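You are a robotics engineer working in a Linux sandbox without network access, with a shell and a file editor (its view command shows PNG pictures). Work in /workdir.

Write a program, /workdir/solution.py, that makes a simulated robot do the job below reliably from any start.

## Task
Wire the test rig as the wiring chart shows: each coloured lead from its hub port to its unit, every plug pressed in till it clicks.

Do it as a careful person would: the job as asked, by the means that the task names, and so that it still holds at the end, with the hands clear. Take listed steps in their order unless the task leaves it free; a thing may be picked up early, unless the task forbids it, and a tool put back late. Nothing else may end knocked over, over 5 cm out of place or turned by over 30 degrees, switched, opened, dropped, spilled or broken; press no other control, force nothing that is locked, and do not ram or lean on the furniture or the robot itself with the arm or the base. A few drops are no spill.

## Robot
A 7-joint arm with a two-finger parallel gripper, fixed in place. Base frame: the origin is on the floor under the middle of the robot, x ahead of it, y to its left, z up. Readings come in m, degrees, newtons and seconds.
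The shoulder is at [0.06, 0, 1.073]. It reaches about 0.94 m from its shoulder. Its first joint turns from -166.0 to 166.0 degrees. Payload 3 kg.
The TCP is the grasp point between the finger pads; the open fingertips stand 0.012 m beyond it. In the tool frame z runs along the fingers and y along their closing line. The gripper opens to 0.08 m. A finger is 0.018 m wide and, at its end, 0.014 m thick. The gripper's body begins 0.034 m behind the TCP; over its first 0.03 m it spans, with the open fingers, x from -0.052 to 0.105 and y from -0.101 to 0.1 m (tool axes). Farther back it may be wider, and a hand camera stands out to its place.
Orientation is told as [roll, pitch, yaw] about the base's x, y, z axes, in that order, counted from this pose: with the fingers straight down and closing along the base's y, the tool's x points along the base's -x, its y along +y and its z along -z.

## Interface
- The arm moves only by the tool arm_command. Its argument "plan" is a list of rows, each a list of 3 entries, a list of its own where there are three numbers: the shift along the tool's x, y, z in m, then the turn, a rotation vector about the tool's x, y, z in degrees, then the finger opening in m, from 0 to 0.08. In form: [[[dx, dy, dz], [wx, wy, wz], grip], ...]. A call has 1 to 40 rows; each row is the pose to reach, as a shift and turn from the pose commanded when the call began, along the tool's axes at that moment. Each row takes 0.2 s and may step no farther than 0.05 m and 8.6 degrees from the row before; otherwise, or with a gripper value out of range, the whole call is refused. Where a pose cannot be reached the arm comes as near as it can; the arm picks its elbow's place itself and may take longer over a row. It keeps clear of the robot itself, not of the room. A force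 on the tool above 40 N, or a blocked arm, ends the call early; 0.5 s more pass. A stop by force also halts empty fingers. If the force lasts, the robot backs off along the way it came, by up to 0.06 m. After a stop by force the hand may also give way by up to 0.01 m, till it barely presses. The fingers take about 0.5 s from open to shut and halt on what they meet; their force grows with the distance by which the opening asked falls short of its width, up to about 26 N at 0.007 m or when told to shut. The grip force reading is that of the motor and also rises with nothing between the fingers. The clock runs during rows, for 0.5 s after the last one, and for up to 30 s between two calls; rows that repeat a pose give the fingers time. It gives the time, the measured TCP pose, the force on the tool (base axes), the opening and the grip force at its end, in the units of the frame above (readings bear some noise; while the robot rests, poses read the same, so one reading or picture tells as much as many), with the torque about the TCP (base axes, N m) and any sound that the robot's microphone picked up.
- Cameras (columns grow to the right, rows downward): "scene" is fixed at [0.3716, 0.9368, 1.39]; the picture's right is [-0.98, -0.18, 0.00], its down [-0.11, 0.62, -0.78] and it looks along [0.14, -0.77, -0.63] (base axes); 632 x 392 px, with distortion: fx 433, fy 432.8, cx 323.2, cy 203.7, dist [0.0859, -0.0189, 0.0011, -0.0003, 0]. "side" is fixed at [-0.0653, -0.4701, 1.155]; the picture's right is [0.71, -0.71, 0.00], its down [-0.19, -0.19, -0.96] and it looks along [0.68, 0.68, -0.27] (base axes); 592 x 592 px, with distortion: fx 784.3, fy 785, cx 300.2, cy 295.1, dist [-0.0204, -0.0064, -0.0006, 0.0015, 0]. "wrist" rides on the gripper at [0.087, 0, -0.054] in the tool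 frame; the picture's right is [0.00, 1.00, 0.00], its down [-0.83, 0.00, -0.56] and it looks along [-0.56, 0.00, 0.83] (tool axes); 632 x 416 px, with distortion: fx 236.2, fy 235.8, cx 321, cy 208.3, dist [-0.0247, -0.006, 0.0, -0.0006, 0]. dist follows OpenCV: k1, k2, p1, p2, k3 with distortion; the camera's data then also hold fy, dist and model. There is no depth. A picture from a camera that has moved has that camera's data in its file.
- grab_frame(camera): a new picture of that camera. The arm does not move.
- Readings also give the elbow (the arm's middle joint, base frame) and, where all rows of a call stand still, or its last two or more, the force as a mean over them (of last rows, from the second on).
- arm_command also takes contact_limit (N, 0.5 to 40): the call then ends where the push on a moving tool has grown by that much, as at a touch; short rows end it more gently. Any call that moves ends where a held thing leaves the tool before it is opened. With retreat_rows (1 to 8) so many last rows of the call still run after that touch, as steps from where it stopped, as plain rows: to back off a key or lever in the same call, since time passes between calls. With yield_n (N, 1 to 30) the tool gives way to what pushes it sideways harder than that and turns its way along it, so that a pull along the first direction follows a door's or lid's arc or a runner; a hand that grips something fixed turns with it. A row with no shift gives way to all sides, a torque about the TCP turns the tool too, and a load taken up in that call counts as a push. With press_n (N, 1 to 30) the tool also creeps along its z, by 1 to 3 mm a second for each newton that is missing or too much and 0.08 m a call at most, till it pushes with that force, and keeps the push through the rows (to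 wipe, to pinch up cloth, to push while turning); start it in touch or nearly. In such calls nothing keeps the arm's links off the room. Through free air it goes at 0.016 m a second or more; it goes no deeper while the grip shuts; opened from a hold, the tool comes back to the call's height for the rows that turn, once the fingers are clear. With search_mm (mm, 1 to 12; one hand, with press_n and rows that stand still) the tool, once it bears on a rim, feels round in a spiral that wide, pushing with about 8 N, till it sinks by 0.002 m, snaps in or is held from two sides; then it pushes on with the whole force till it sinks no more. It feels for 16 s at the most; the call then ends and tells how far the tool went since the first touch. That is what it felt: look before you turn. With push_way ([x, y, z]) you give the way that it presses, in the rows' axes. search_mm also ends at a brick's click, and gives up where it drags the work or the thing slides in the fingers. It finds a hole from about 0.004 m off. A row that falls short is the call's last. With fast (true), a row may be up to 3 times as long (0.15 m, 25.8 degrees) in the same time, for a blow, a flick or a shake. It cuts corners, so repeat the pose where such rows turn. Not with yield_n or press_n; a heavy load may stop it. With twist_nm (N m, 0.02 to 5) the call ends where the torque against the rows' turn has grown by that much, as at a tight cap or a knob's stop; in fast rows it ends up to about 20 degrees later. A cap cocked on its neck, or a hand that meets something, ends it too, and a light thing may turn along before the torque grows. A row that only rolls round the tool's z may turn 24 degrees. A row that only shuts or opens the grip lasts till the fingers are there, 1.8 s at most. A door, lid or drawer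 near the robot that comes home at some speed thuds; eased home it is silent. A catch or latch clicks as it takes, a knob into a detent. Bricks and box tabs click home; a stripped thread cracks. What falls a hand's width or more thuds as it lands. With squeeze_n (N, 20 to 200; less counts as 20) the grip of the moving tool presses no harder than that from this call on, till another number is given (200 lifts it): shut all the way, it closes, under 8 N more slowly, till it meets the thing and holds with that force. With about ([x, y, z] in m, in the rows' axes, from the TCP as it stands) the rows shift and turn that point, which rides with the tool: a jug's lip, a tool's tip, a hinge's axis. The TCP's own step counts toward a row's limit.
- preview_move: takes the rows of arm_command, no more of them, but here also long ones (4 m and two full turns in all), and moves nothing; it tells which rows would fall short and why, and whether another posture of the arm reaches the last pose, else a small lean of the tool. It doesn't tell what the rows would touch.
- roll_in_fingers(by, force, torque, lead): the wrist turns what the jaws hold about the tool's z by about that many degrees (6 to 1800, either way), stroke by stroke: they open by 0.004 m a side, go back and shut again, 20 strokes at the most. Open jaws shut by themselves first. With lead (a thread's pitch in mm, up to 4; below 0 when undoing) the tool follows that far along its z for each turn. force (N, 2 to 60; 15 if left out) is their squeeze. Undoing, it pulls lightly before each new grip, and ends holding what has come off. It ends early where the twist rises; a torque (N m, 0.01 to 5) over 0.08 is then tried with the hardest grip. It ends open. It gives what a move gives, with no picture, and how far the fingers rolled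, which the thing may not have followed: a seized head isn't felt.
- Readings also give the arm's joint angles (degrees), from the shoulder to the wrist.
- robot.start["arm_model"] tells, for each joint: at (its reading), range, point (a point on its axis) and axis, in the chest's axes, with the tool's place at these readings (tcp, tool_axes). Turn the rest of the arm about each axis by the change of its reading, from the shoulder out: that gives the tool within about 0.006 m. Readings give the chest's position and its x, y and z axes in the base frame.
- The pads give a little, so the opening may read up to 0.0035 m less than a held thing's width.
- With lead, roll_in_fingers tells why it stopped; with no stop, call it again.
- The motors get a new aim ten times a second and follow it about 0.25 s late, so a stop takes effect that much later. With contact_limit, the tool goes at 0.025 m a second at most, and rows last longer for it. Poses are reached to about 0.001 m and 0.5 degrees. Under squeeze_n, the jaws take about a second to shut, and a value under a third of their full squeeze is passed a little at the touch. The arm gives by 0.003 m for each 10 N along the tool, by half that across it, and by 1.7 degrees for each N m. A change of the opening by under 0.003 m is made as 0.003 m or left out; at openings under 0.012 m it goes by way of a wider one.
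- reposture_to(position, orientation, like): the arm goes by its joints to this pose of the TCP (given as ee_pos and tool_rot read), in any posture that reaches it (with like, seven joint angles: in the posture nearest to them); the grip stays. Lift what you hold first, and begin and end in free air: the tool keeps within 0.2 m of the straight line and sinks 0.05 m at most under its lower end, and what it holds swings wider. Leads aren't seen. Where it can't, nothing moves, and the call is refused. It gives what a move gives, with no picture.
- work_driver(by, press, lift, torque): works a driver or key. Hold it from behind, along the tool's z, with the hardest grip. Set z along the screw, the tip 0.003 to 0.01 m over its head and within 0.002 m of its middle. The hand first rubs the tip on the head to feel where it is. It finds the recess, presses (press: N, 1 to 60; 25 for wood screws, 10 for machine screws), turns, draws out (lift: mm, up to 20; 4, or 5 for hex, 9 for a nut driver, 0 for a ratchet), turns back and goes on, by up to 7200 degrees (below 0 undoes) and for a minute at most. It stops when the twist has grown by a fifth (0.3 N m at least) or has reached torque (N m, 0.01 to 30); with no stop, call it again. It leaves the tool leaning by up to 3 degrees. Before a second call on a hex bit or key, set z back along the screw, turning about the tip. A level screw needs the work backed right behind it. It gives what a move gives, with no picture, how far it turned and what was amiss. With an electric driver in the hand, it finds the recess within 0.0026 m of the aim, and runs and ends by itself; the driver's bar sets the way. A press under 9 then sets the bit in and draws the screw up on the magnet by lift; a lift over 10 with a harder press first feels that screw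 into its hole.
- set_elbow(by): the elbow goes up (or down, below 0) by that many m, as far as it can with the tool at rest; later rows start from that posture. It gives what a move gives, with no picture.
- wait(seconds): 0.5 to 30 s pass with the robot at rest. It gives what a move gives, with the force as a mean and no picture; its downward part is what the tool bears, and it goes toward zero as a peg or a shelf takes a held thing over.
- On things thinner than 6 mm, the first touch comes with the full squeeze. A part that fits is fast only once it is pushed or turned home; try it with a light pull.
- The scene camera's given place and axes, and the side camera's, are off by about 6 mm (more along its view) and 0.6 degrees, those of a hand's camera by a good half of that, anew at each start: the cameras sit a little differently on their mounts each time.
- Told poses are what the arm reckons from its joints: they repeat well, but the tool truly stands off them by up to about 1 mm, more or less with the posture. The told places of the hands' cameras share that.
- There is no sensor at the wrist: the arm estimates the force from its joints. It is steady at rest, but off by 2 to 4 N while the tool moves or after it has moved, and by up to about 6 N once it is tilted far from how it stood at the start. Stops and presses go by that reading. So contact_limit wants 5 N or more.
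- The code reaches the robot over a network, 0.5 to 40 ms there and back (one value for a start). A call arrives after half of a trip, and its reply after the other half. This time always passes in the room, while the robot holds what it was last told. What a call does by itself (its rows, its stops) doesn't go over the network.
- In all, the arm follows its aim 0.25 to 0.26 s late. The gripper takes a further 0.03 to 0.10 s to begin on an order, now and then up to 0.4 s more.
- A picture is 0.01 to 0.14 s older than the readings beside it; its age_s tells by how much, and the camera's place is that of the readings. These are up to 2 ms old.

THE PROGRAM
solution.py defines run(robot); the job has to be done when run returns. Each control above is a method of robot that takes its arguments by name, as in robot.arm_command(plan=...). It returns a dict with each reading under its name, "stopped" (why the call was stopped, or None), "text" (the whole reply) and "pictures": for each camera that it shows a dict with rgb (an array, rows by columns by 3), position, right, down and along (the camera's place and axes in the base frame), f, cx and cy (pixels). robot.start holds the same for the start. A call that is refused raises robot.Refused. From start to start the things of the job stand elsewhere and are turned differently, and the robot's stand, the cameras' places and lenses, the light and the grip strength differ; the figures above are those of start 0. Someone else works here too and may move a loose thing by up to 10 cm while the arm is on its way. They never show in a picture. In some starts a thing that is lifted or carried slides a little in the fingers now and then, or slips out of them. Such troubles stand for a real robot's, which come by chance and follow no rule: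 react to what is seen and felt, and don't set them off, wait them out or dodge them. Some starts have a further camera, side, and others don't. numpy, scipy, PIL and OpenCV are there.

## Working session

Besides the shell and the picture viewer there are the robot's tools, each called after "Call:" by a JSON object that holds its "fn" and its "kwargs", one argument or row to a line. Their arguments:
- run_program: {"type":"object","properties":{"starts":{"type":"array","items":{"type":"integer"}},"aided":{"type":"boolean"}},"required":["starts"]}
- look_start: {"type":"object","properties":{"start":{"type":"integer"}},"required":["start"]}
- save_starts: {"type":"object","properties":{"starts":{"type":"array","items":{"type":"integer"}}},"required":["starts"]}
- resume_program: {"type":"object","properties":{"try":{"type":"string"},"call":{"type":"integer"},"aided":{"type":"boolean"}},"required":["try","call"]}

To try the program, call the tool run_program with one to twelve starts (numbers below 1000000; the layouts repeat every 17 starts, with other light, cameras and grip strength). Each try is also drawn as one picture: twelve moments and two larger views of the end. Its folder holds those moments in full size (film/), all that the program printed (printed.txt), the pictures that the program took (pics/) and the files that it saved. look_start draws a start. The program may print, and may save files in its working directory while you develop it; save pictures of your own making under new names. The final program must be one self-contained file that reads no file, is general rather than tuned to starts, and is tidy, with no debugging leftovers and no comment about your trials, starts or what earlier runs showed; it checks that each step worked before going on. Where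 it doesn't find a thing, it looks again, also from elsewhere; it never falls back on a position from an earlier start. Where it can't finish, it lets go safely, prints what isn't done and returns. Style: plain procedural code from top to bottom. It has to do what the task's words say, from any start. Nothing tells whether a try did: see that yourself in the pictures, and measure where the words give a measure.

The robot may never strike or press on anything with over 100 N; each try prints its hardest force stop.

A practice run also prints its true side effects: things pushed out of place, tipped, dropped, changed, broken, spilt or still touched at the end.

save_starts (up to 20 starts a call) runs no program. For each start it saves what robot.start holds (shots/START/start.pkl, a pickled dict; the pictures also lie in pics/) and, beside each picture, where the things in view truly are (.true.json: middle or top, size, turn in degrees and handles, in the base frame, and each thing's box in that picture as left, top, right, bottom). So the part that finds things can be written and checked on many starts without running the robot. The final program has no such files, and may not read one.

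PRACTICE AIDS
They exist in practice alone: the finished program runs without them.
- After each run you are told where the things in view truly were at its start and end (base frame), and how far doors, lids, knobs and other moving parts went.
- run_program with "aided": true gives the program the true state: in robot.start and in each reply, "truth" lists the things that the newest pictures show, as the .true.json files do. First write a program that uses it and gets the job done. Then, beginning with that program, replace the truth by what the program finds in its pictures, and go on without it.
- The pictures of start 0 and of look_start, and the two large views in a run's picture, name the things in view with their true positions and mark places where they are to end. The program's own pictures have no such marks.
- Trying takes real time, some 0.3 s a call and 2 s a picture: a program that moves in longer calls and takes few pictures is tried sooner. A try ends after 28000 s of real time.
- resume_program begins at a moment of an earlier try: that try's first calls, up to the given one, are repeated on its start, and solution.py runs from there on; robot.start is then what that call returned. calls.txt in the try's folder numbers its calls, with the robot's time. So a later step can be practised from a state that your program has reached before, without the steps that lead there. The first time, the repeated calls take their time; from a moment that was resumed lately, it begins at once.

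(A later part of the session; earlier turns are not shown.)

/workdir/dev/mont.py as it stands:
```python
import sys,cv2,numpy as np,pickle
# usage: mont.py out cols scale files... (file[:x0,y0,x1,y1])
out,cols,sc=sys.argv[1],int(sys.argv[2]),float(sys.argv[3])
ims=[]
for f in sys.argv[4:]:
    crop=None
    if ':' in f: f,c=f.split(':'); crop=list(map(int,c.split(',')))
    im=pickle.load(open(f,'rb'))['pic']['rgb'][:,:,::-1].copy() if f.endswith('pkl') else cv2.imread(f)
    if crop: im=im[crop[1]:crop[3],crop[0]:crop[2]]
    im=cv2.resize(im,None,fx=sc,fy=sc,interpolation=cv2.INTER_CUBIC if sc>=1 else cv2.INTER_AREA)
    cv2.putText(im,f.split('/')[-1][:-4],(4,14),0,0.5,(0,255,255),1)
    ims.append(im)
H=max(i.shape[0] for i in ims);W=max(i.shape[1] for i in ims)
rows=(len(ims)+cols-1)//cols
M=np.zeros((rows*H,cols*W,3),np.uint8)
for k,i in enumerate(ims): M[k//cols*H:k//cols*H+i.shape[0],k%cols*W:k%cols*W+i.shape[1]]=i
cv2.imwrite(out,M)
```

View /workdir/v/a.png

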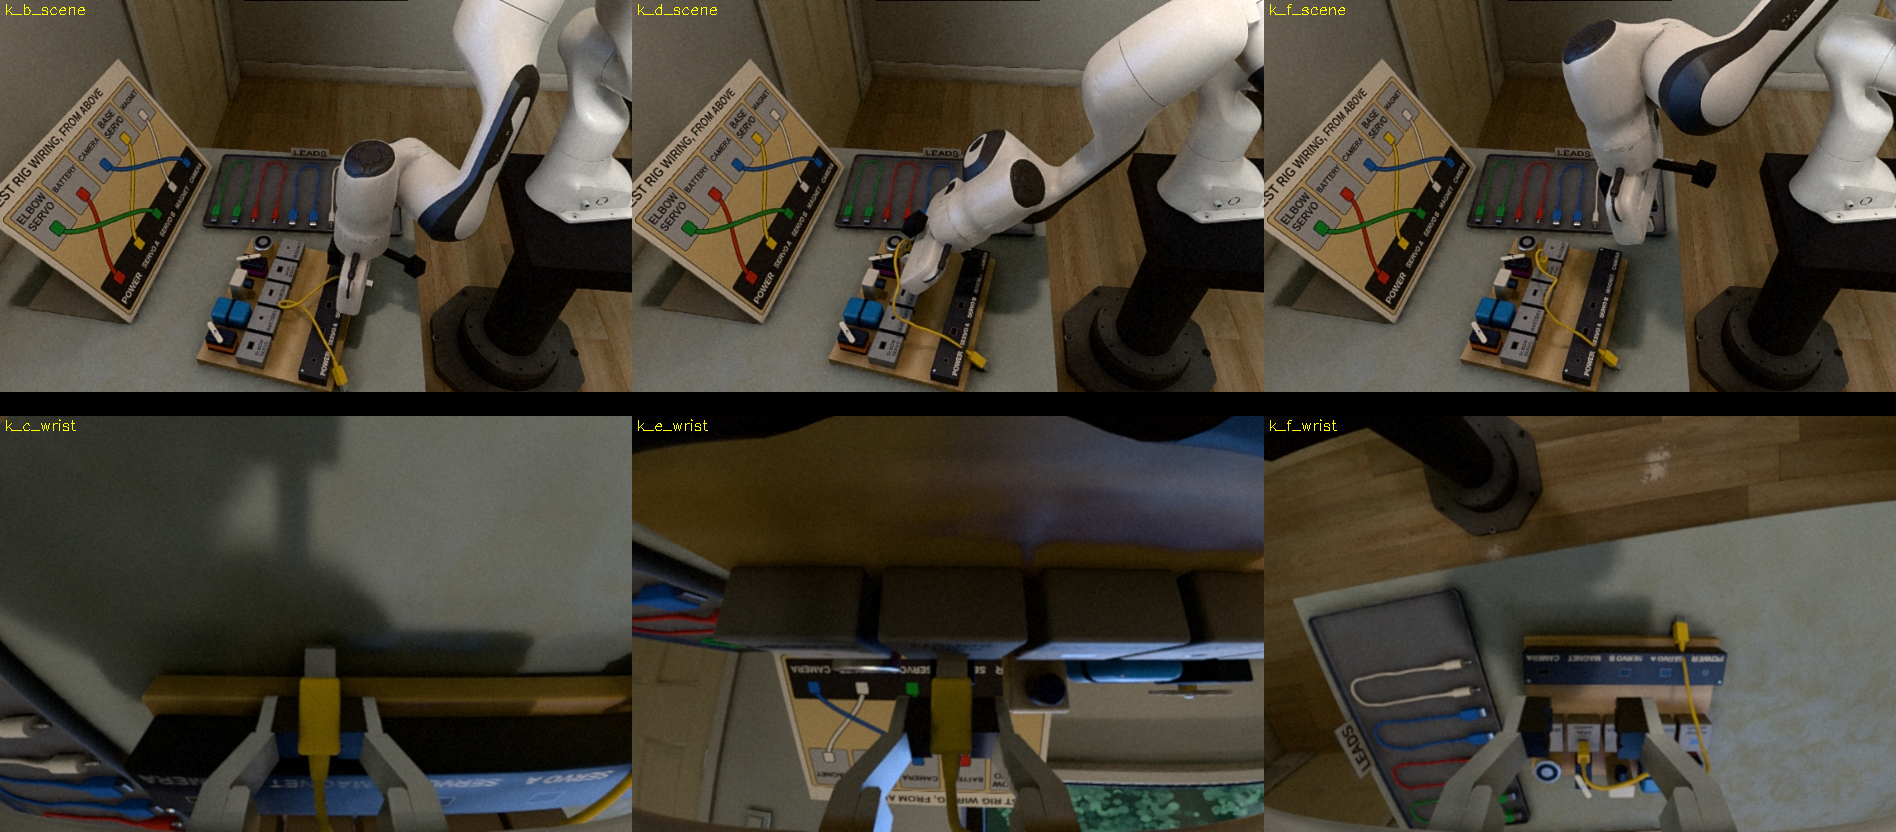

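```bash
cd /workdir; mkdir -p src; cat > src/10_base.py <<'EOF'
"""Wires the test rig as its chart shows."""
import cv2
import numpy as np
from scipy.optimize import least_squares
from scipy.spatial.transform import Rotation

DOWN = np.diag([-1.0, 1.0, -1.0])
UP = np.array([0.0, 0.0, 1.0])

# The rig's frame: origin in the middle of the sockets' plane, x from the hub to the units, y to the left.
COLUMNS = 0.052 * np.array([2, 1, 0, -1, -2])
HUB_X, UNIT_X = -0.079, 0.027
HUB_FRONT, HUB_BACK, HUB_END = -0.105, -0.059, 0.130
UNIT_FRONT, UNIT_BACK, UNIT_HALF = -0.001, 0.044, 0.023
BOARD_X, BOARD_Y, BOARD_Z, BENCH_Z = 0.115, 0.134, -0.028, -0.044
SOCKETS = np.array([[x, y, 0.0] for x in (HUB_X, UNIT_X) for y in COLUMNS])
USUAL_BENCH = 0.75


# ---------------------------------------------------------------- geometry

def about_z(degrees):
    c, s = np.cos(np.radians(degrees)), np.sin(np.radians(degrees))
    return np.array([[c, -s, 0], [s, c, 0], [0, 0, 1]])


def about_y(degrees):
    c, s = np.cos(np.radians(degrees)), np.sin(np.radians(degrees))
    return np.array([[c, 0, s], [0, 1, 0], [-s, 0, c]])


def turn(vector):
    return cv2.Rodrigues(np.asarray(vector, float))[0]


def unit(vector):
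    return vector / (np.linalg.norm(vector, axis=-1, keepdims=True) + 1e-12)


def tool_axes(heading, lean=0.0):
    """Fingers down and tipped towards the heading by lean; the hand camera trails behind."""
    return about_z(heading) @ about_y(-lean) @ DOWN


def from_rig(rig, points):
    return np.asarray(points, float) @ about_z(rig[3]).T + rig[:3]


def to_rig(rig, points):
    return (np.asarray(points, float) - rig[:3]) @ about_z(rig[3])


def camera_pose(picture, mount=None):
    """Place and axes of a camera, with the correction for how it sits on its mount."""
    mount = picture.get("mount", np.zeros(6)) if mount is None else mount
    axes = np.array([picture["right"], picture["down"], picture["along"]]).T
    return picture["position"] + axes @ mount[:3], axes @ turn(mount[3:])


def to_pixels(picture, seen):
    depth = np.maximum(seen[..., 2], 1e-3)
    x, y = np.clip(seen[..., 0] / depth, -1.7, 1.7), np.clip(seen[..., 1] / depth, -1.2, 1.2)
    k1, k2, p1, p2, k3 = picture.get("dist", np.zeros(5))
    r = x * x + y * y
    scale = 1 + r * (k1 + r * (k2 + r * k3))
    u = x * scale + 2 * p1 * x * y + p2 * (r + 2 * x * x)
    v = y * scale + p1 * (r + 2 * y * y) + 2 * p2 * x * y
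    return np.stack([picture["cx"] + picture["f"] * u, picture["cy"] + picture.get("fy", picture["f"]) * v], -1)


def project(picture, points, mount=None):
    place, axes = camera_pose(picture, mount)
    return to_pixels(picture, (np.asarray(points) - place) @ axes)


def rays(picture, pixels):
    matrix = np.array([[picture["f"], 0, picture["cx"]], [0, picture.get("fy", picture["f"]), picture["cy"]], [0, 0, 1]])
    flat = cv2.undistortPoints(np.asarray(pixels, float).reshape(-1, 1, 2), matrix,
                               np.asarray(picture.get("dist", np.zeros(5)), float)).reshape(-1, 2)
    place, axes = camera_pose(picture)
    return place, unit(np.c_[flat, np.ones(len(flat))] @ axes.T)


def on_level(picture, pixels, height):
    place, ways = rays(picture, pixels)
    return place + ways * ((height - place[2]) / np.minimum(ways[:, 2:], -1e-3))


def sample(image, pixels, how=cv2.INTER_LINEAR):
    return cv2.remap(image, np.asarray(pixels, np.float32), None, how)


def level_grid(frame, xs, ys, z=0.0):
    """Points of a level grid in a rig-like frame; rows run along its x and columns along its y."""
    x, y = np.meshgrid(xs, ys, indexing="ij")
    return from_rig(frame, np.stack([x, y, np.full_like(x, z)], -1))


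def log_colours(picture, blur=0.7):
    return np.log(cv2.GaussianBlur(picture["rgb"].astype(np.float32), (0, 0), blur) + 8)
EOF
cat > src/30_rig.py <<'EOF'


# ---------------------------------------------------------------- finding the rig

def rig_guesses(picture, top, middle=(0.55, 0.0), span=0.9, step=0.005):
    """Likely rig poses, best first: a dark bar and a row of grey blocks with a strip of wood between."""
    ticks = np.arange(-span, span, step)
    frame = np.array([middle[0], middle[1], top, 0.0])
    colours = log_colours(picture)
    warm = colours[..., 0] - colours[..., 2]
    warm = np.clip(np.minimum(warm, 3 * (colours[..., 0] - colours[..., 1])), 0.1, 0.6)
    on_top = project(picture, level_grid(frame, ticks, ticks))
    seen = sample(np.ones_like(warm), on_top) > 0.99
    layers = [sample(warm, project(picture, level_grid(frame, ticks, ticks, BOARD_Z))), sample(warm, on_top),
              sample(colours.mean(2), on_top)]
    layers = [np.where(seen, layer, np.median(layer[seen]) if seen.any() else 0).astype(np.float32) for layer in layers]
    half = int(0.2 / step)
    around = level_grid(np.zeros(4), *[np.arange(-half, half + 1) * step] * 2)

    def mean_over(layer, region):
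        return cv2.filter2D(layer, -1, (region / region.sum()).astype(np.float32), borderType=cv2.BORDER_REPLICATE)

    found = []
    for heading in range(-96, 97, 6):
        x, y, _ = np.moveaxis(around @ about_z(heading), -1, 0)
        wide = np.abs(y) < HUB_END
        hub = wide & (x > HUB_FRONT + 0.014) & (x < HUB_BACK)
        strip = wide & (x > HUB_BACK + 0.005) & (x < UNIT_FRONT - 0.005)
        blocks = wide & (x > UNIT_FRONT) & (x < UNIT_BACK)
        beside = (np.abs(np.abs(y) - 0.155) < 0.015) & (x > HUB_FRONT) & (x < UNIT_FRONT)
        before = wide & (np.abs(x + 0.15) < 0.015)
        wood = mean_over(layers[0], strip)
        cues = [wood - mean_over(layers[0], beside), wood - mean_over(layers[1], hub),
                wood - mean_over(layers[1], blocks),
                mean_over(layers[2], beside | before | blocks | strip) - mean_over(layers[2], hub)]
        score = np.prod(np.maximum(cues, 0), 0) * seen
        i, j = np.unravel_index(score.argmax(), score.shape)
        found.append((score[i, j] ** 0.25, np.array([middle[0] + ticks[i], middle[1] + ticks[j], top, heading])))
    guesses = []
    for score, rig in sorted(found, key=lambda item: -item[0]):
        if score > 0.1 and all(np.linalg.norm(rig[:2] - other[:2]) > 0.04 or abs(rig[3] - other[3]) > 20 for other in guesses):
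            guesses.append(rig)
            DBG('guess', round(float(score), 3), rig)
    return guesses[:3]
EOF
cat > dev/env.py <<'EOF'
import glob,pickle,time,json,sys,os
import numpy as np
np.set_printoptions(precision=4, suppress=True, linewidth=160)
def DBG(*a): print(*a)
def KEEP(*a): pass
for _f in sorted(glob.glob('/workdir/src/*.py')): exec(compile(open(_f).read(),_f,'exec'))
def load(f): return pickle.load(open(f,'rb'))
def tile(ims,cols):
    H=max(i.shape[0] for i in ims);W=max(i.shape[1] for i in ims);rows=(len(ims)+cols-1)//cols
    M=np.zeros((rows*H,cols*W,3),np.uint8)
    for k,i in enumerate(ims): M[k//cols*H:k//cols*H+i.shape[0],k%cols*W:k%cols*W+i.shape[1]]=i if i.ndim==3 else i[...,None]
    return M
def show(ims,cols,name='a'): cv2.imwrite(f'/workdir/v/{name}.png',tile(ims,cols)[:,:,::-1])
EOF
cat > /tmp/t.py <<'EOF'
exec(open('dev/env.py').read())
ims=[];G={}
for i in range(17):
    s=load(f'shots/{i}/start.pkl');p=s['pictures']['scene']
    L=[]
    DBG=lambda *a:L.append(a[1])
    t=time.time();g=rig_guesses(p,.794);print(i,g[0],L[:3],round(time.time()-t,1));G[i]=g[0]
    ims.append(sample(p['rgb'],project(p,level_grid(g[0],np.arange(.16,-.3,-.002),np.arange(.25,-.25,-.002)))))
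    for q in SOCKETS: cv2.circle(ims[-1],(int((.25-q[1])/.002),int((.16-q[0])/.002)),1,(255,0,255))
show(ims,6);pickle.dump(G,open('dev/rigs.pkl','wb'))
EOF
python3 /tmp/t.py
```

```text
0 [  0.54    0.45    0.794 -18.   ] [0.461, 0.238, 0.232] 0.9
1 [0.67  0.32  0.794 6.   ] [0.417, 0.244, 0.228] 0.9
2 [ 0.67   0.32   0.794 12.   ] [0.501, 0.308, 0.29] 0.9
3 [  0.56    0.385   0.794 -12.   ] [0.296, 0.218, 0.199] 1.0
4 [  0.54    0.485   0.794 -12.   ] [0.348, 0.247, 0.224] 1.0
5 [ 0.575  0.335  0.794 -6.   ] [0.408, 0.283, 0.217] 1.0
6 [ 1.13   0.615  0.794 96.   ] [0.211, 0.209, 0.197] 1.0
7 [  0.8    -0.115   0.794 -18.   ] [0.538, 0.258, 0.238] 1.0
8 [ 0.61   0.51   0.794 -6.   ] [0.467, 0.324, 0.243] 0.9
9 [ 0.655  0.395  0.794 12.   ] [0.43, 0.316, 0.226] 1.0
10 [ 0.685  0.43   0.794 -6.   ] [0.54, 0.287, 0.218] 0.9
11 [0.67  0.44  0.794 6.   ] [0.342, 0.272, 0.242] 1.0
12 [  0.635   0.365   0.794 -12.   ] [0.52, 0.291, 0.241] 1.5
13 [ 0.53   0.5    0.794 30.   ] [0.431, 0.237, 0.234] 1.0
14 [0.695 0.435 0.794 6.   ] [0.518, 0.244, 0.239] 0.9
15 [  0.64    0.4     0.794 -24.   ] [0.375, 0.279, 0.226] 1.1
16 [ 0.685  0.365  0.794 12.   ] [0.444, 0.21, 0.205] 0.9
```

```bash
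cd /workdir; python3 - <<'EOF'
s=open('src/30_rig.py').read()
s=s.replace("""    warm = np.clip(np.minimum(warm, 3 * (colours[..., 0] - colours[..., 1])), 0.1, 0.6)
""","""    warm = np.minimum(warm, 3 * (colours[..., 0] - colours[..., 1]))
    warm = np.clip(warm - np.percentile(warm, 20), 0.0, 0.6)
""")
open('src/30_rig.py','w').write(s)
EOF
python3 /tmp/t.py
```

```text
0 [  0.54    0.445   0.794 -24.   ] [0.513, 0.258, 0.251] 1.0
1 [0.67  0.32  0.794 6.   ] [0.476, 0.264, 0.236] 1.0
2 [ 0.67   0.32   0.794 12.   ] [0.59, 0.314, 0.298] 1.0
3 [  0.56    0.385   0.794 -12.   ] [0.484, 0.247, 0.207] 1.0
4 [  0.54    0.485   0.794 -12.   ] [0.385, 0.277, 0.241] 0.9
5 [ 0.575  0.335  0.794 -6.   ] [0.473, 0.275, 0.239] 0.9
6 [ 1.13   0.62   0.794 96.   ] [0.26, 0.244, 0.226] 1.0
7 [  0.8    -0.115   0.794 -18.   ] [0.607, 0.295, 0.256] 0.9
8 [ 0.61   0.51   0.794 -6.   ] [0.538, 0.324, 0.27] 0.9
9 [ 0.655  0.39   0.794 12.   ] [0.539, 0.303, 0.261] 1.0
10 [ 0.685  0.43   0.794 -6.   ] [0.607, 0.279, 0.261] 1.0
11 [0.67  0.44  0.794 6.   ] [0.473, 0.281, 0.275] 1.0
12 [  0.635   0.365   0.794 -12.   ] [0.566, 0.333, 0.272] 0.9
13 [ 0.53   0.5    0.794 30.   ] [0.53, 0.289, 0.285] 1.0
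14 [0.695 0.435 0.794 6.   ] [0.576, 0.28, 0.247] 1.0
15 [  0.64    0.4     0.794 -24.   ] [0.417, 0.283, 0.242] 0.9
16 [ 0.685  0.365  0.794 12.   ] [0.518, 0.262, 0.25] 1.0
```

View /workdir/v/a.png

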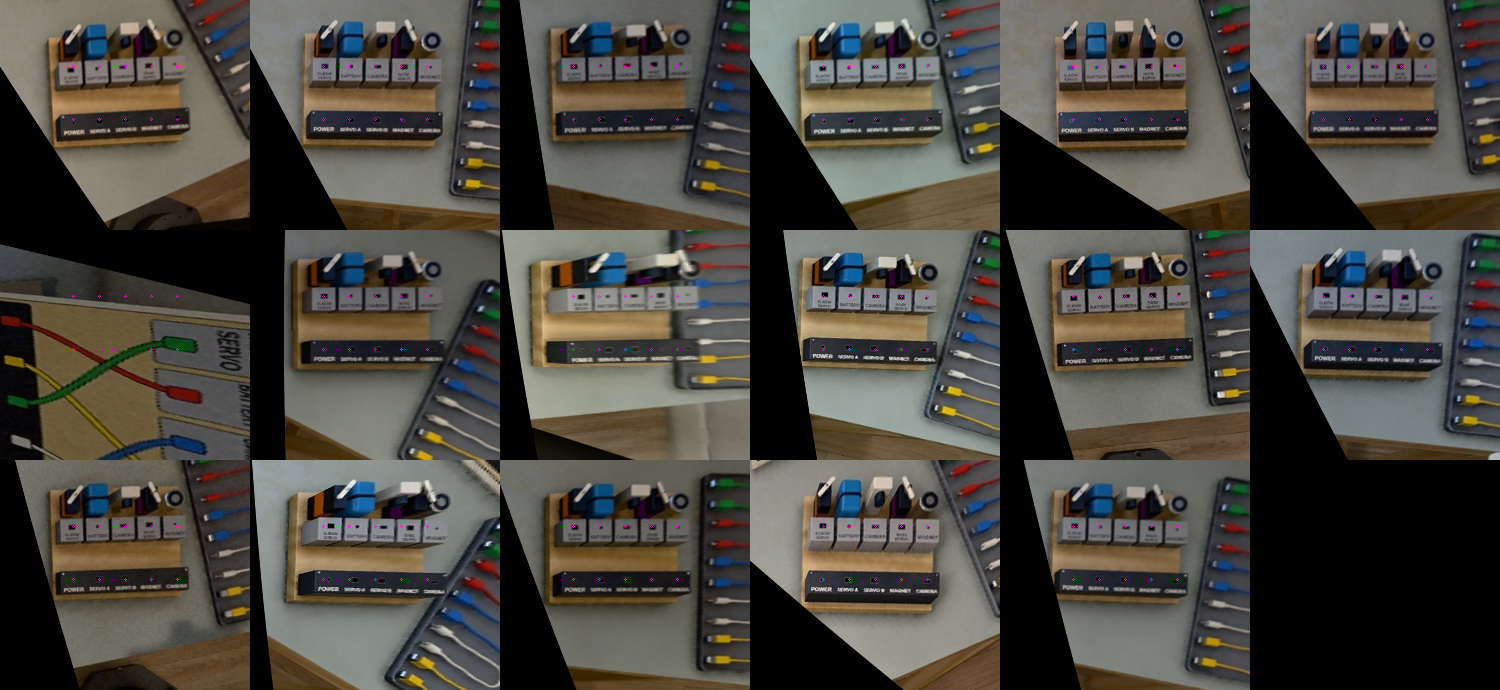

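```bash
cd /workdir; python3 - <<'EOF'
s=open('src/30_rig.py').read()
s=s.replace("""    seen = sample(np.ones_like(warm), on_top) > 0.99
""","""    seen = sample(np.ones_like(warm), on_top) > 0.99
    in_reach = np.linalg.norm((level_grid(frame, ticks, ticks) - SHOULDER)[..., :2], axis=-1) < 0.95
""").replace("0), 0) * seen","0), 0) * seen * in_reach").replace("middle=(0.55, 0.0), span=0.9","middle=(0.5, 0.0), span=0.9")
open('src/30_rig.py','w').write(s)
s=open('src/10_base.py').read()
s=s.replace("UP = np.array([0.0, 0.0, 1.0])\n","UP = np.array([0.0, 0.0, 1.0])\nSHOULDER = np.array([0.06, 0.0, 1.073])\nEYE = np.array([0.087, 0.0, -0.054])\n")
open('src/10_base.py','w').write(s)
EOF
cat > src/20_arm.py <<'EOF'


# ---------------------------------------------------------------- moving the arm

def measured_pose(reading):
    return np.array(reading["ee_pos"]), Rotation.from_euler("xyz", reading["tool_rot"], degrees=True).as_matrix() @ DOWN


def stretch(place, axes):
    """Distance from the shoulder to the wrist that a tool pose needs; the straight arm makes 0.719 m."""
    offset = SHOULDER - (place - 0.207 * axes[:, 2])
    along = offset @ axes[:, 2]
    return np.hypot(along, np.linalg.norm(offset - along * axes[:, 2]) - 0.088)


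def note_reading(job, reading, aim=None):
    """Keeps the newest reading, its sounds, and the pose from which the next rows count."""
    job["reading"] = reading
    job["pose"] = measured_pose(reading)
    followed = aim is not None and not reading["stopped"] and np.linalg.norm(aim[0] - job["pose"][0]) < 0.02
    job["aim"] = aim if followed else job["pose"]
    job["sounds"] += " " + str(reading.get("heard", ""))
    DBG('   .', reading['time_s'], reading['ee_pos'], reading['tool_rot'], 'F', reading.get('mean force', reading['contact_force']), 'w', reading['gripper_width'], reading['grasp_force'], 'q', [int(a) for a in reading['joint angles']], (reading['stopped'] or '')[:150], reading.get('heard', ''))
    return reading


def send(job, poses, grip=None, **options):
    """Runs poses of the base frame as the rows of one call."""
    job["grip"] = job["grip"] if grip is None else float(np.clip(grip, 0, 0.08))
    place, axes = job["aim"]
    plan = [[((p - place) @ axes).tolist(), Rotation.from_matrix(axes.T @ a).as_rotvec(degrees=True).tolist(), job["grip"]]
            for p, a in poses]
    return note_reading(job, job["robot"].arm_command(plan=plan, **options), poses[-1])


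def move_through(job, waypoints, grip=None, speed=0.15, spin=40.0, **options):
    """Goes through (place, axes) waypoints with a soft start and end. Tells whether it got there unstopped."""
    poses = [job["aim"]]
    for place, axes in waypoints:
        poses.append((np.array(place, float), poses[-1][1] if axes is None else axes))
    turns = [Rotation.from_matrix(a[1].T @ b[1]).as_rotvec() for a, b in zip(poses, poses[1:])]
    spans = [max(np.linalg.norm(b[0] - a[0]) / speed, np.degrees(np.linalg.norm(w)) / spin, 1e-4)
             for a, b, w in zip(poses, poses[1:], turns)]
    ends = np.cumsum(spans)
    count = int(np.ceil(ends[-1] / 0.2))
    rows = []
    for moment in ends[-1] * (1 - np.cos(np.pi * np.arange(1, count + 1) / count)) / 2:
        k = min(int(np.searchsorted(ends, moment)), len(spans) - 1)
        share = 1 - (ends[k] - moment) / spans[k]
        rows.append((poses[k][0] + share * (poses[k + 1][0] - poses[k][0]), poses[k][1] @ turn(share * turns[k])))
    while rows:
        start = job["aim"]
        batch = rows[:40]
        far = [k for k, row in enumerate(batch) if angle_between(start[1], row[1]) > 160]
        batch = batch[:far[0]] if far else batch
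        rows = rows[len(batch):]
        long_rows = any(np.linalg.norm(a[0] - b[0]) > 0.048 or angle_between(a[1], b[1]) > 8.0
                        for a, b in zip([start] + batch, batch))
        if send(job, batch, grip, **(dict(options, fast=True) if long_rows else options))["stopped"]:
            return False
    return True


def move(job, place, axes=None, **options):
    return move_through(job, [(place, axes)], **options)


def angle_between(axes, other):
    return np.degrees(np.arccos(np.clip((np.trace(axes.T @ other) - 1) / 2, -1, 1)))


def set_grip(job, opening):
    return send(job, [job["aim"]], opening)["gripper_width"]


def look(job, camera="wrist"):
    picture = dict(job["robot"].grab_frame(camera=camera)["pictures"][camera])
    if camera == "wrist":
        picture.update(mount=job["mount"], tool=job["pose"], opening=job["reading"]["gripper_width"])
    KEEP(job, picture)
    return picture
EOF
cat > dev/head.py <<'EOF'
import pickle as _pk, time as _time, sys as _sys
import numpy as _np
_np.set_printoptions(precision=4, suppress=True, linewidth=200)
_log=open('log.txt','w'); _N=[0]; _T0=_time.time()
def DBG(*a):
    print(*[round(float(x),4) if isinstance(x,(float,_np.floating)) else x for x in a],file=_log,flush=True)
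def KEEP(job,picture):
    _N[0]+=1
    who=_sys._getframe(2).f_code.co_name
    name=f'k{_N[0]:03d}_{who}'
    DBG('   pic',name,'real',int(_time.time()-_T0))
    _pk.dump(dict(pic=picture,truth=job['reading'].get('truth'),job={k:v for k,v in job.items() if k not in ('robot','reading')}),open(name+'.pkl','wb'))
EOF
cat > dev/e5.py <<'EOF'
def run(robot):
    job=dict(robot=robot,grip=0.08,sounds='',mount=np.zeros(6)); note_reading(job,robot.start)
    rig=rig_guesses(robot.start['pictures']['scene'],.794)[0]
    az=np.degrees(np.arctan2(rig[1],rig[0]-.06))
    def view(target,heading,lean,height,back,**k):
        A=tool_axes(heading,lean); eye=target+UP*height-about_z(heading)[:,0]*back
        p=eye-A@EYE; DBG('stretch',stretch(p,A)); move(job,p,A,speed=.25,spin=50,**k); return look(job)
    view(rig[:3],az-20,-10,.38,.15)
    c=from_rig(rig,[-.03,0,0])
    view(c,rig[3],-12,.17,.065)
    view(c,rig[3]+65,-5,.2,.13)
    view(c,rig[3]-50,-5,.2,.13)
    view(c,rig[3],25,.12,.18)
    view(from_rig(rig,[-.1,.25,0]),90,0,.1,.1)
    set_grip(job,.05); look(job)
    set_grip(job,.02); look(job)
    T=[t for t in robot.start['truth'] if t['name']=='blue plug'][0]
    view(np.array(T['centre']),T['yaw']+90,-25,.28,-.02,grip=.08)
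    view(np.array(T['centre']),T['yaw']+90,-35,.15,.0)
    print('real',_time.time()-_T0)
EOF
cat dev/head.py src/*.py dev/e5.py > solution.py; python3 /tmp/t.py | sed -n 7p
```

```text
6 [0.575 0.46  0.794 0.   ] [0.244, 0.217, 0.201] 0.9
```

Call:
{"fn": "run_program", "kwargs": {
  "starts": [0,3,11,13],
  "aided": true
}}

```text
start 0: the program ran to its end; ended at 23 s after 21 calls; force stops 0; side effects: none; picture: runs/007_start0/film.png
truly, at the start (base frame, m): red lead middle [0.624, 0.113, 0.757]; red plug middle [0.638, 0.215, 0.76], turned -176.0 degrees; red plug middle [0.595, 0.212, 0.76], turned -176.0 degrees; yellow lead middle [0.379, 0.096, 0.757]; yellow plug middle [0.393, 0.199, 0.76], turned -176.0 degrees; yellow plug middle [0.349, 0.195, 0.76], turned -176.0 degrees; green lead middle [0.706, 0.119, 0.757]; green plug middle [0.72, 0.223, 0.76], turned -176.0 degrees; green plug middle [0.676, 0.219, 0.76], turned -176.0 degrees; white lead middle [0.46, 0.101, 0.757]; white plug middle [0.475, 0.205, 0.76], turned -176.0 degrees; white plug middle [0.431, 0.202, 0.76], turned -176.0 degrees; blue lead middle [0.542, 0.108, 0.757]; blue plug middle [0.557, 0.209, 0.759], turned -176.0 degrees; blue plug middle [0.513, 0.205, 0.759], turned -176.0 degrees; leads tray middle [0.54, 0.131, 0.77], turned -176.0 degrees
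truly, at the end (base frame, m): red lead middle [0.624, 0.113, 0.757]; red plug middle [0.638, 0.215, 0.76], turned -176.0 degrees; red plug middle [0.595, 0.212, 0.76], turned -176.0 degrees; yellow lead middle [0.379, 0.096, 0.757]; yellow plug middle [0.393, 0.199, 0.76], turned -176.0 degrees; yellow plug middle [0.349, 0.195, 0.76], turned -176.0 degrees; green lead middle [0.706, 0.119, 0.757]; green plug middle [0.72, 0.223, 0.76], turned -176.0 degrees; green plug middle [0.676, 0.219, 0.76], turned -176.0 degrees; white lead middle [0.46, 0.101, 0.757]; white plug middle [0.475, 0.205, 0.76], turned -176.0 degrees; white plug middle [0.431, 0.202, 0.76], turned -176.0 degrees; blue lead middle [0.542, 0.108, 0.757]; blue plug middle [0.557, 0.209, 0.759], turned -176.0 degrees; blue plug middle [0.513, 0.205, 0.759], turned -176.0 degrees; leads tray middle [0.54, 0.131, 0.77], turned -176.0 degrees
real 26.533032178878784

start 3: the program ran to its end; ended at 21 s after 21 calls; force stops 0; side effects: none; picture: runs/007_start3/film.png
truly, at the start (base frame, m): red lead middle [0.658, 0.078, 0.757]; red plug middle [0.679, 0.178, 0.76], turned -180.0 degrees; red plug middle [0.635, 0.178, 0.76], turned -180.0 degrees; yellow lead middle [0.412, 0.077, 0.757]; yellow plug middle [0.433, 0.178, 0.76], turned -180.0 degrees; yellow plug middle [0.389, 0.178, 0.76], turned -180.0 degrees; green lead middle [0.74, 0.078, 0.757]; green plug middle [0.761, 0.18, 0.76], turned -180.0 degrees; green plug middle [0.717, 0.18, 0.76], turned -180.0 degrees; white lead middle [0.494, 0.077, 0.757]; white plug middle [0.515, 0.179, 0.76], turned -180.0 degrees; white plug middle [0.471, 0.179, 0.76], turned -180.0 degrees; blue lead middle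 [0.575, 0.078, 0.757]; blue plug middle [0.597, 0.177, 0.759], turned -180.0 degrees; blue plug middle [0.553, 0.177, 0.759], turned -180.0 degrees; leads tray middle [0.576, 0.101, 0.77], turned -180.0 degrees
truly, at the end (base frame, m): red lead middle [0.658, 0.078, 0.757]; red plug middle [0.679, 0.178, 0.76], turned -180.0 degrees; red plug middle [0.635, 0.178, 0.76], turned -180.0 degrees; yellow lead middle [0.412, 0.077, 0.757]; yellow plug middle [0.433, 0.178, 0.76], turned -180.0 degrees; yellow plug middle [0.389, 0.178, 0.76], turned -180.0 degrees; green lead middle [0.74, 0.078, 0.757]; green plug middle [0.761, 0.18, 0.76], turned -180.0 degrees; green plug middle [0.717, 0.18, 0.76], turned -180.0 degrees; white lead middle [0.494, 0.077, 0.757]; white plug middle [0.515, 0.179, 0.76], turned -180.0 degrees; white plug middle [0.471, 0.179, 0.76], turned -180.0 degrees; blue lead middle [0.575, 0.078, 0.757]; blue plug middle [0.597, 0.177, 0.759], turned -180.0 degrees; blue plug middle [0.553, 0.177, 0.759], turned -180.0 degrees; leads tray middle [0.576, 0.101, 0.77], turned -180.0 degrees
real 25.834881067276

start 11: the program ran to its end; ended at 21 s after 21 calls; force stops 0; side effects: none; picture: runs/007_start11/film.png
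truly, at the start (base frame, m): red lead middle [0.76, 0.093, 0.757]; red plug middle [0.782, 0.193, 0.76], turned 180.0 degrees; red plug middle [0.738, 0.194, 0.76], turned 180.0 degrees; yellow lead middle [0.514, 0.095, 0.757]; yellow plug middle [0.536, 0.196, 0.76], turned 180.0 degrees; yellow plug middle [0.492, 0.197, 0.76], turned 180.0 degrees; green lead middle [0.842, 0.093, 0.757]; green plug middle [0.864, 0.195, 0.76], turned 180.0 degrees; green plug middle [0.82, 0.195, 0.76], turned 180.0 degrees; white lead middle [0.596, 0.094, 0.757]; white plug middle [0.618, 0.197, 0.76], turned 180.0 degrees; white plug middle [0.574, 0.197, 0.76], turned 180.0 degrees; blue lead middle [0.678, 0.094, 0.757]; blue plug middle [0.7, 0.194, 0.759], turned 180.0 degrees; blue plug middle [0.656, 0.194, 0.759], turned 180.0 degrees; test rig middle [0.675, 0.431, 0.785], turned -85.0 degrees
truly, at the end (base frame, m): red lead middle [0.76, 0.093, 0.757]; red plug middle [0.782, 0.193, 0.76], turned 180.0 degrees; red plug middle [0.738, 0.194, 0.76], turned 180.0 degrees; yellow lead middle [0.514, 0.095, 0.757]; yellow plug middle [0.536, 0.196, 0.76], turned 180.0 degrees; yellow plug middle [0.492, 0.197, 0.76], turned 180.0 degrees; green lead middle [0.842, 0.093, 0.757]; green plug middle [0.864, 0.195, 0.76], turned 180.0 degrees; green plug middle [0.82, 0.195, 0.76], turned 180.0 degrees; white lead middle [0.596, 0.094, 0.757]; white plug middle [0.618, 0.197, 0.76], turned 180.0 degrees; white plug middle [0.574, 0.197, 0.76], turned 180.0 degrees; blue lead middle [0.678, 0.094, 0.757]; blue plug middle [0.7, 0.194, 0.759], turned 180.0 degrees; blue plug middle [0.656, 0.194, 0.759], turned 180.0 degrees; leads tray middle [0.678, 0.117, 0.77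], turned 180.0 degrees
real 25.56266164779663

start 13: the program ran to its end; ended at 22 s after 21 calls; force stops 0; side effects: none; picture: runs/007_start13/film.png
truly, at the start (base frame, m): red lead middle [0.621, 0.134, 0.757]; red plug middle [0.646, 0.233, 0.76], turned 178.0 degrees; red plug middle [0.602, 0.235, 0.76], turned 178.0 degrees; yellow lead middle [0.375, 0.142, 0.757]; yellow plug middle [0.401, 0.243, 0.76], turned 178.0 degrees; yellow plug middle [0.357, 0.244, 0.76], turned 178.0 degrees; green lead middle [0.703, 0.131, 0.757]; green plug middle [0.728, 0.232, 0.76], turned 178.0 degrees; green plug middle [0.684, 0.234, 0.76], turned 178.0 degrees; white lead middle [0.457, 0.139, 0.757]; white plug middle [0.482, 0.241, 0.76], turned 178.0 degrees; white plug middle [0.439, 0.242, 0.76], turned 178.0 degrees; blue lead middle [0.539, 0.137, 0.757]; blue plug middle [0.564, 0.236, 0.759], turned 178.0 degrees; blue plug middle [0.52, 0.237, 0.759], turned 178.0 degrees; leads tray middle [0.54, 0.16, 0.77], turned 178.0 degrees
truly, at the end (base frame, m): red lead middle [0.621, 0.134, 0.757]; red plug middle [0.646, 0.233, 0.76], turned 178.0 degrees; red plug middle [0.602, 0.235, 0.76], turned 178.0 degrees; yellow lead middle [0.375, 0.142, 0.757]; yellow plug middle [0.401, 0.243, 0.76], turned 178.0 degrees; yellow plug middle [0.357, 0.244, 0.76], turned 178.0 degrees; green lead middle [0.703, 0.131, 0.757]; green plug middle [0.728, 0.232, 0.76], turned 178.0 degrees; green plug middle [0.684, 0.234, 0.76], turned 178.0 degrees; white lead middle [0.457, 0.139, 0.757]; white plug middle [0.482, 0.241, 0.76], turned 178.0 degrees; white plug middle [0.439, 0.242, 0.76], turned 178.0 degrees; blue lead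 middle [0.539, 0.137, 0.757]; blue plug middle [0.564, 0.236, 0.759], turned 178.0 degrees; blue plug middle [0.52, 0.237, 0.759], turned 178.0 degrees; leads tray middle [0.54, 0.16, 0.77], turned 178.0 degrees
real 25.666314363479614
```

```bash
cd /workdir; ls runs; ls -l --time-style=full-iso runs/*/k001* runs/*/k010* | cut -c40-; R=$(ls -d runs/* | tail -1); python3 dev/mont.py v/a.png 4 0.75 $R/k0*.pkl
```

```text
002_start12
003_start12
004_start12
005_start12
006_start12
007_start0
007_start11
007_start13
007_start3
-24 01:36:54.801661930 +0000 runs/007_start0/k001_view.pkl
-24 01:37:16.838524649 +0000 runs/007_start0/k010_view.pkl
-24 01:36:54.341184925 +0000 runs/007_start11/k001_view.pkl
-24 01:37:15.530389102 +0000 runs/007_start11/k010_view.pkl
-24 01:36:52.191643706 +0000 runs/007_start13/k001_view.pkl
-24 01:37:13.321854179 +0000 runs/007_start13/k010_view.pkl
-24 01:36:49.332890685 +0000 runs/007_start3/k001_view.pkl
-24 01:37:11.770608058 +0000 runs/007_start3/k010_view.pkl
```

View /workdir/v/a.png

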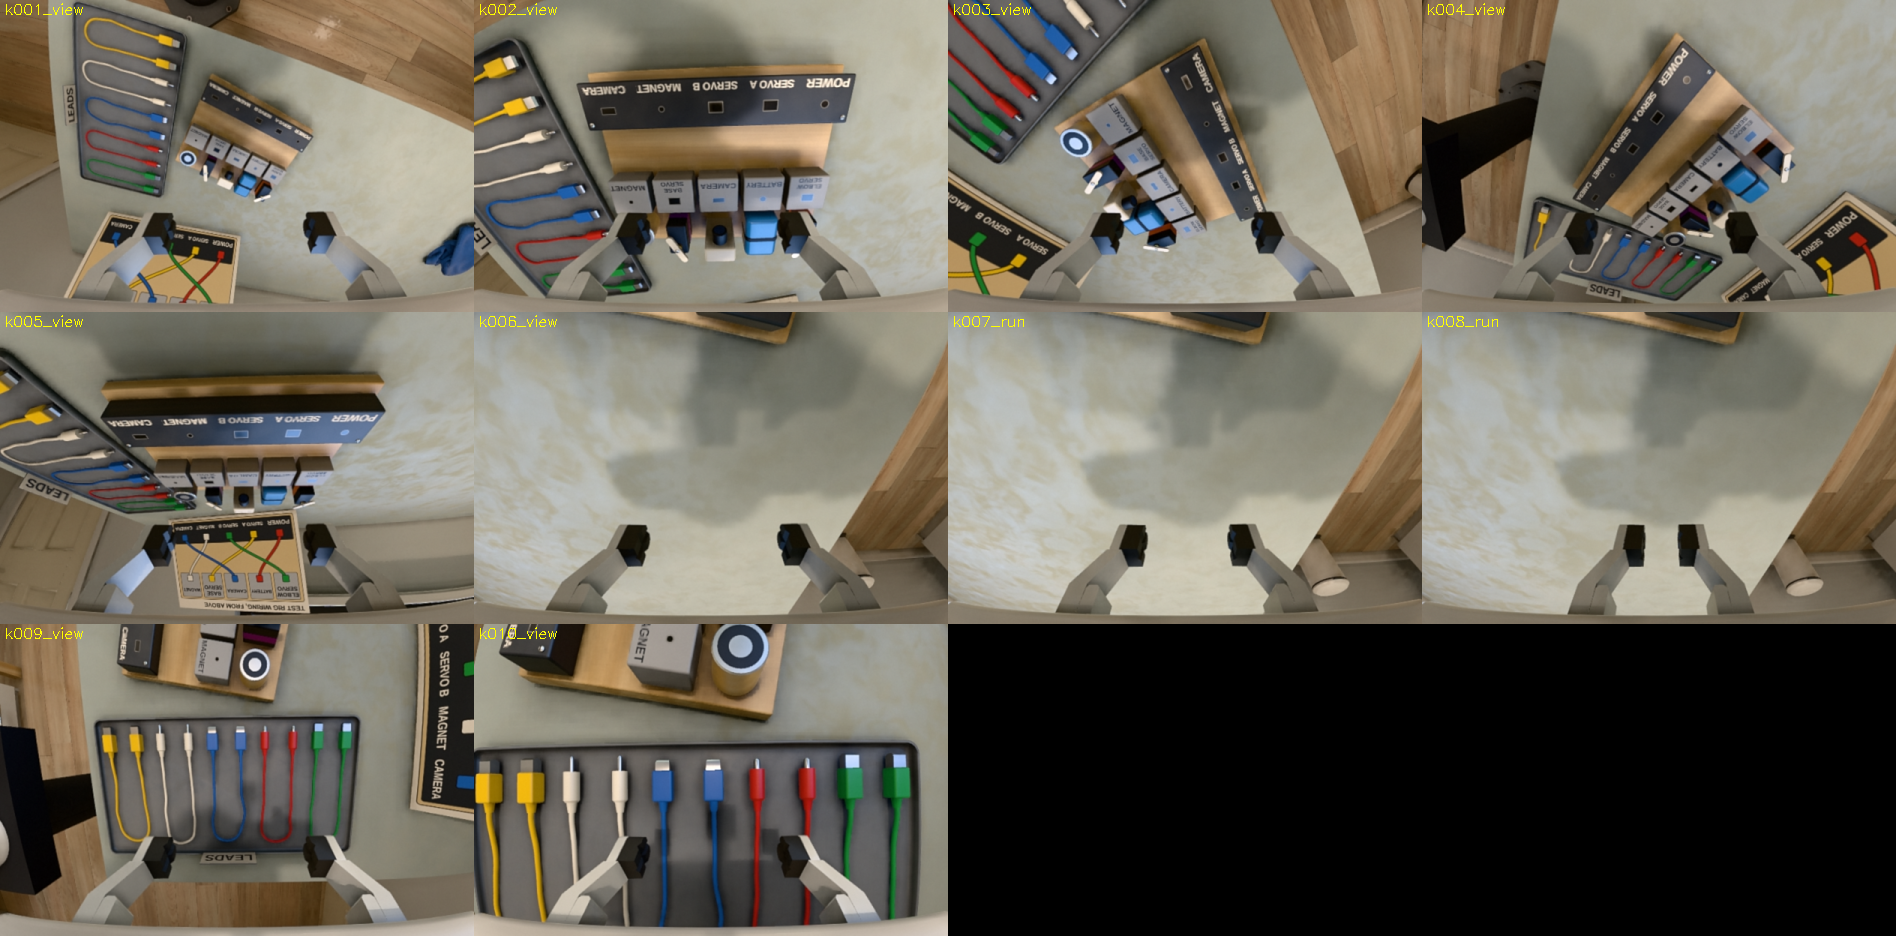

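```bash
cd /workdir; python3 dev/mont.py v/b.png 2 3.2 runs/007_start{0,11}/k00{6,8}*.pkl 2>/dev/null; python3 dev/mont.py v/b.png 2 3 $(for f in runs/007_start{0,11}/k00{6,8}*.pkl; do echo $f:175,260,465,380; done)
```

```text
(no output)
```

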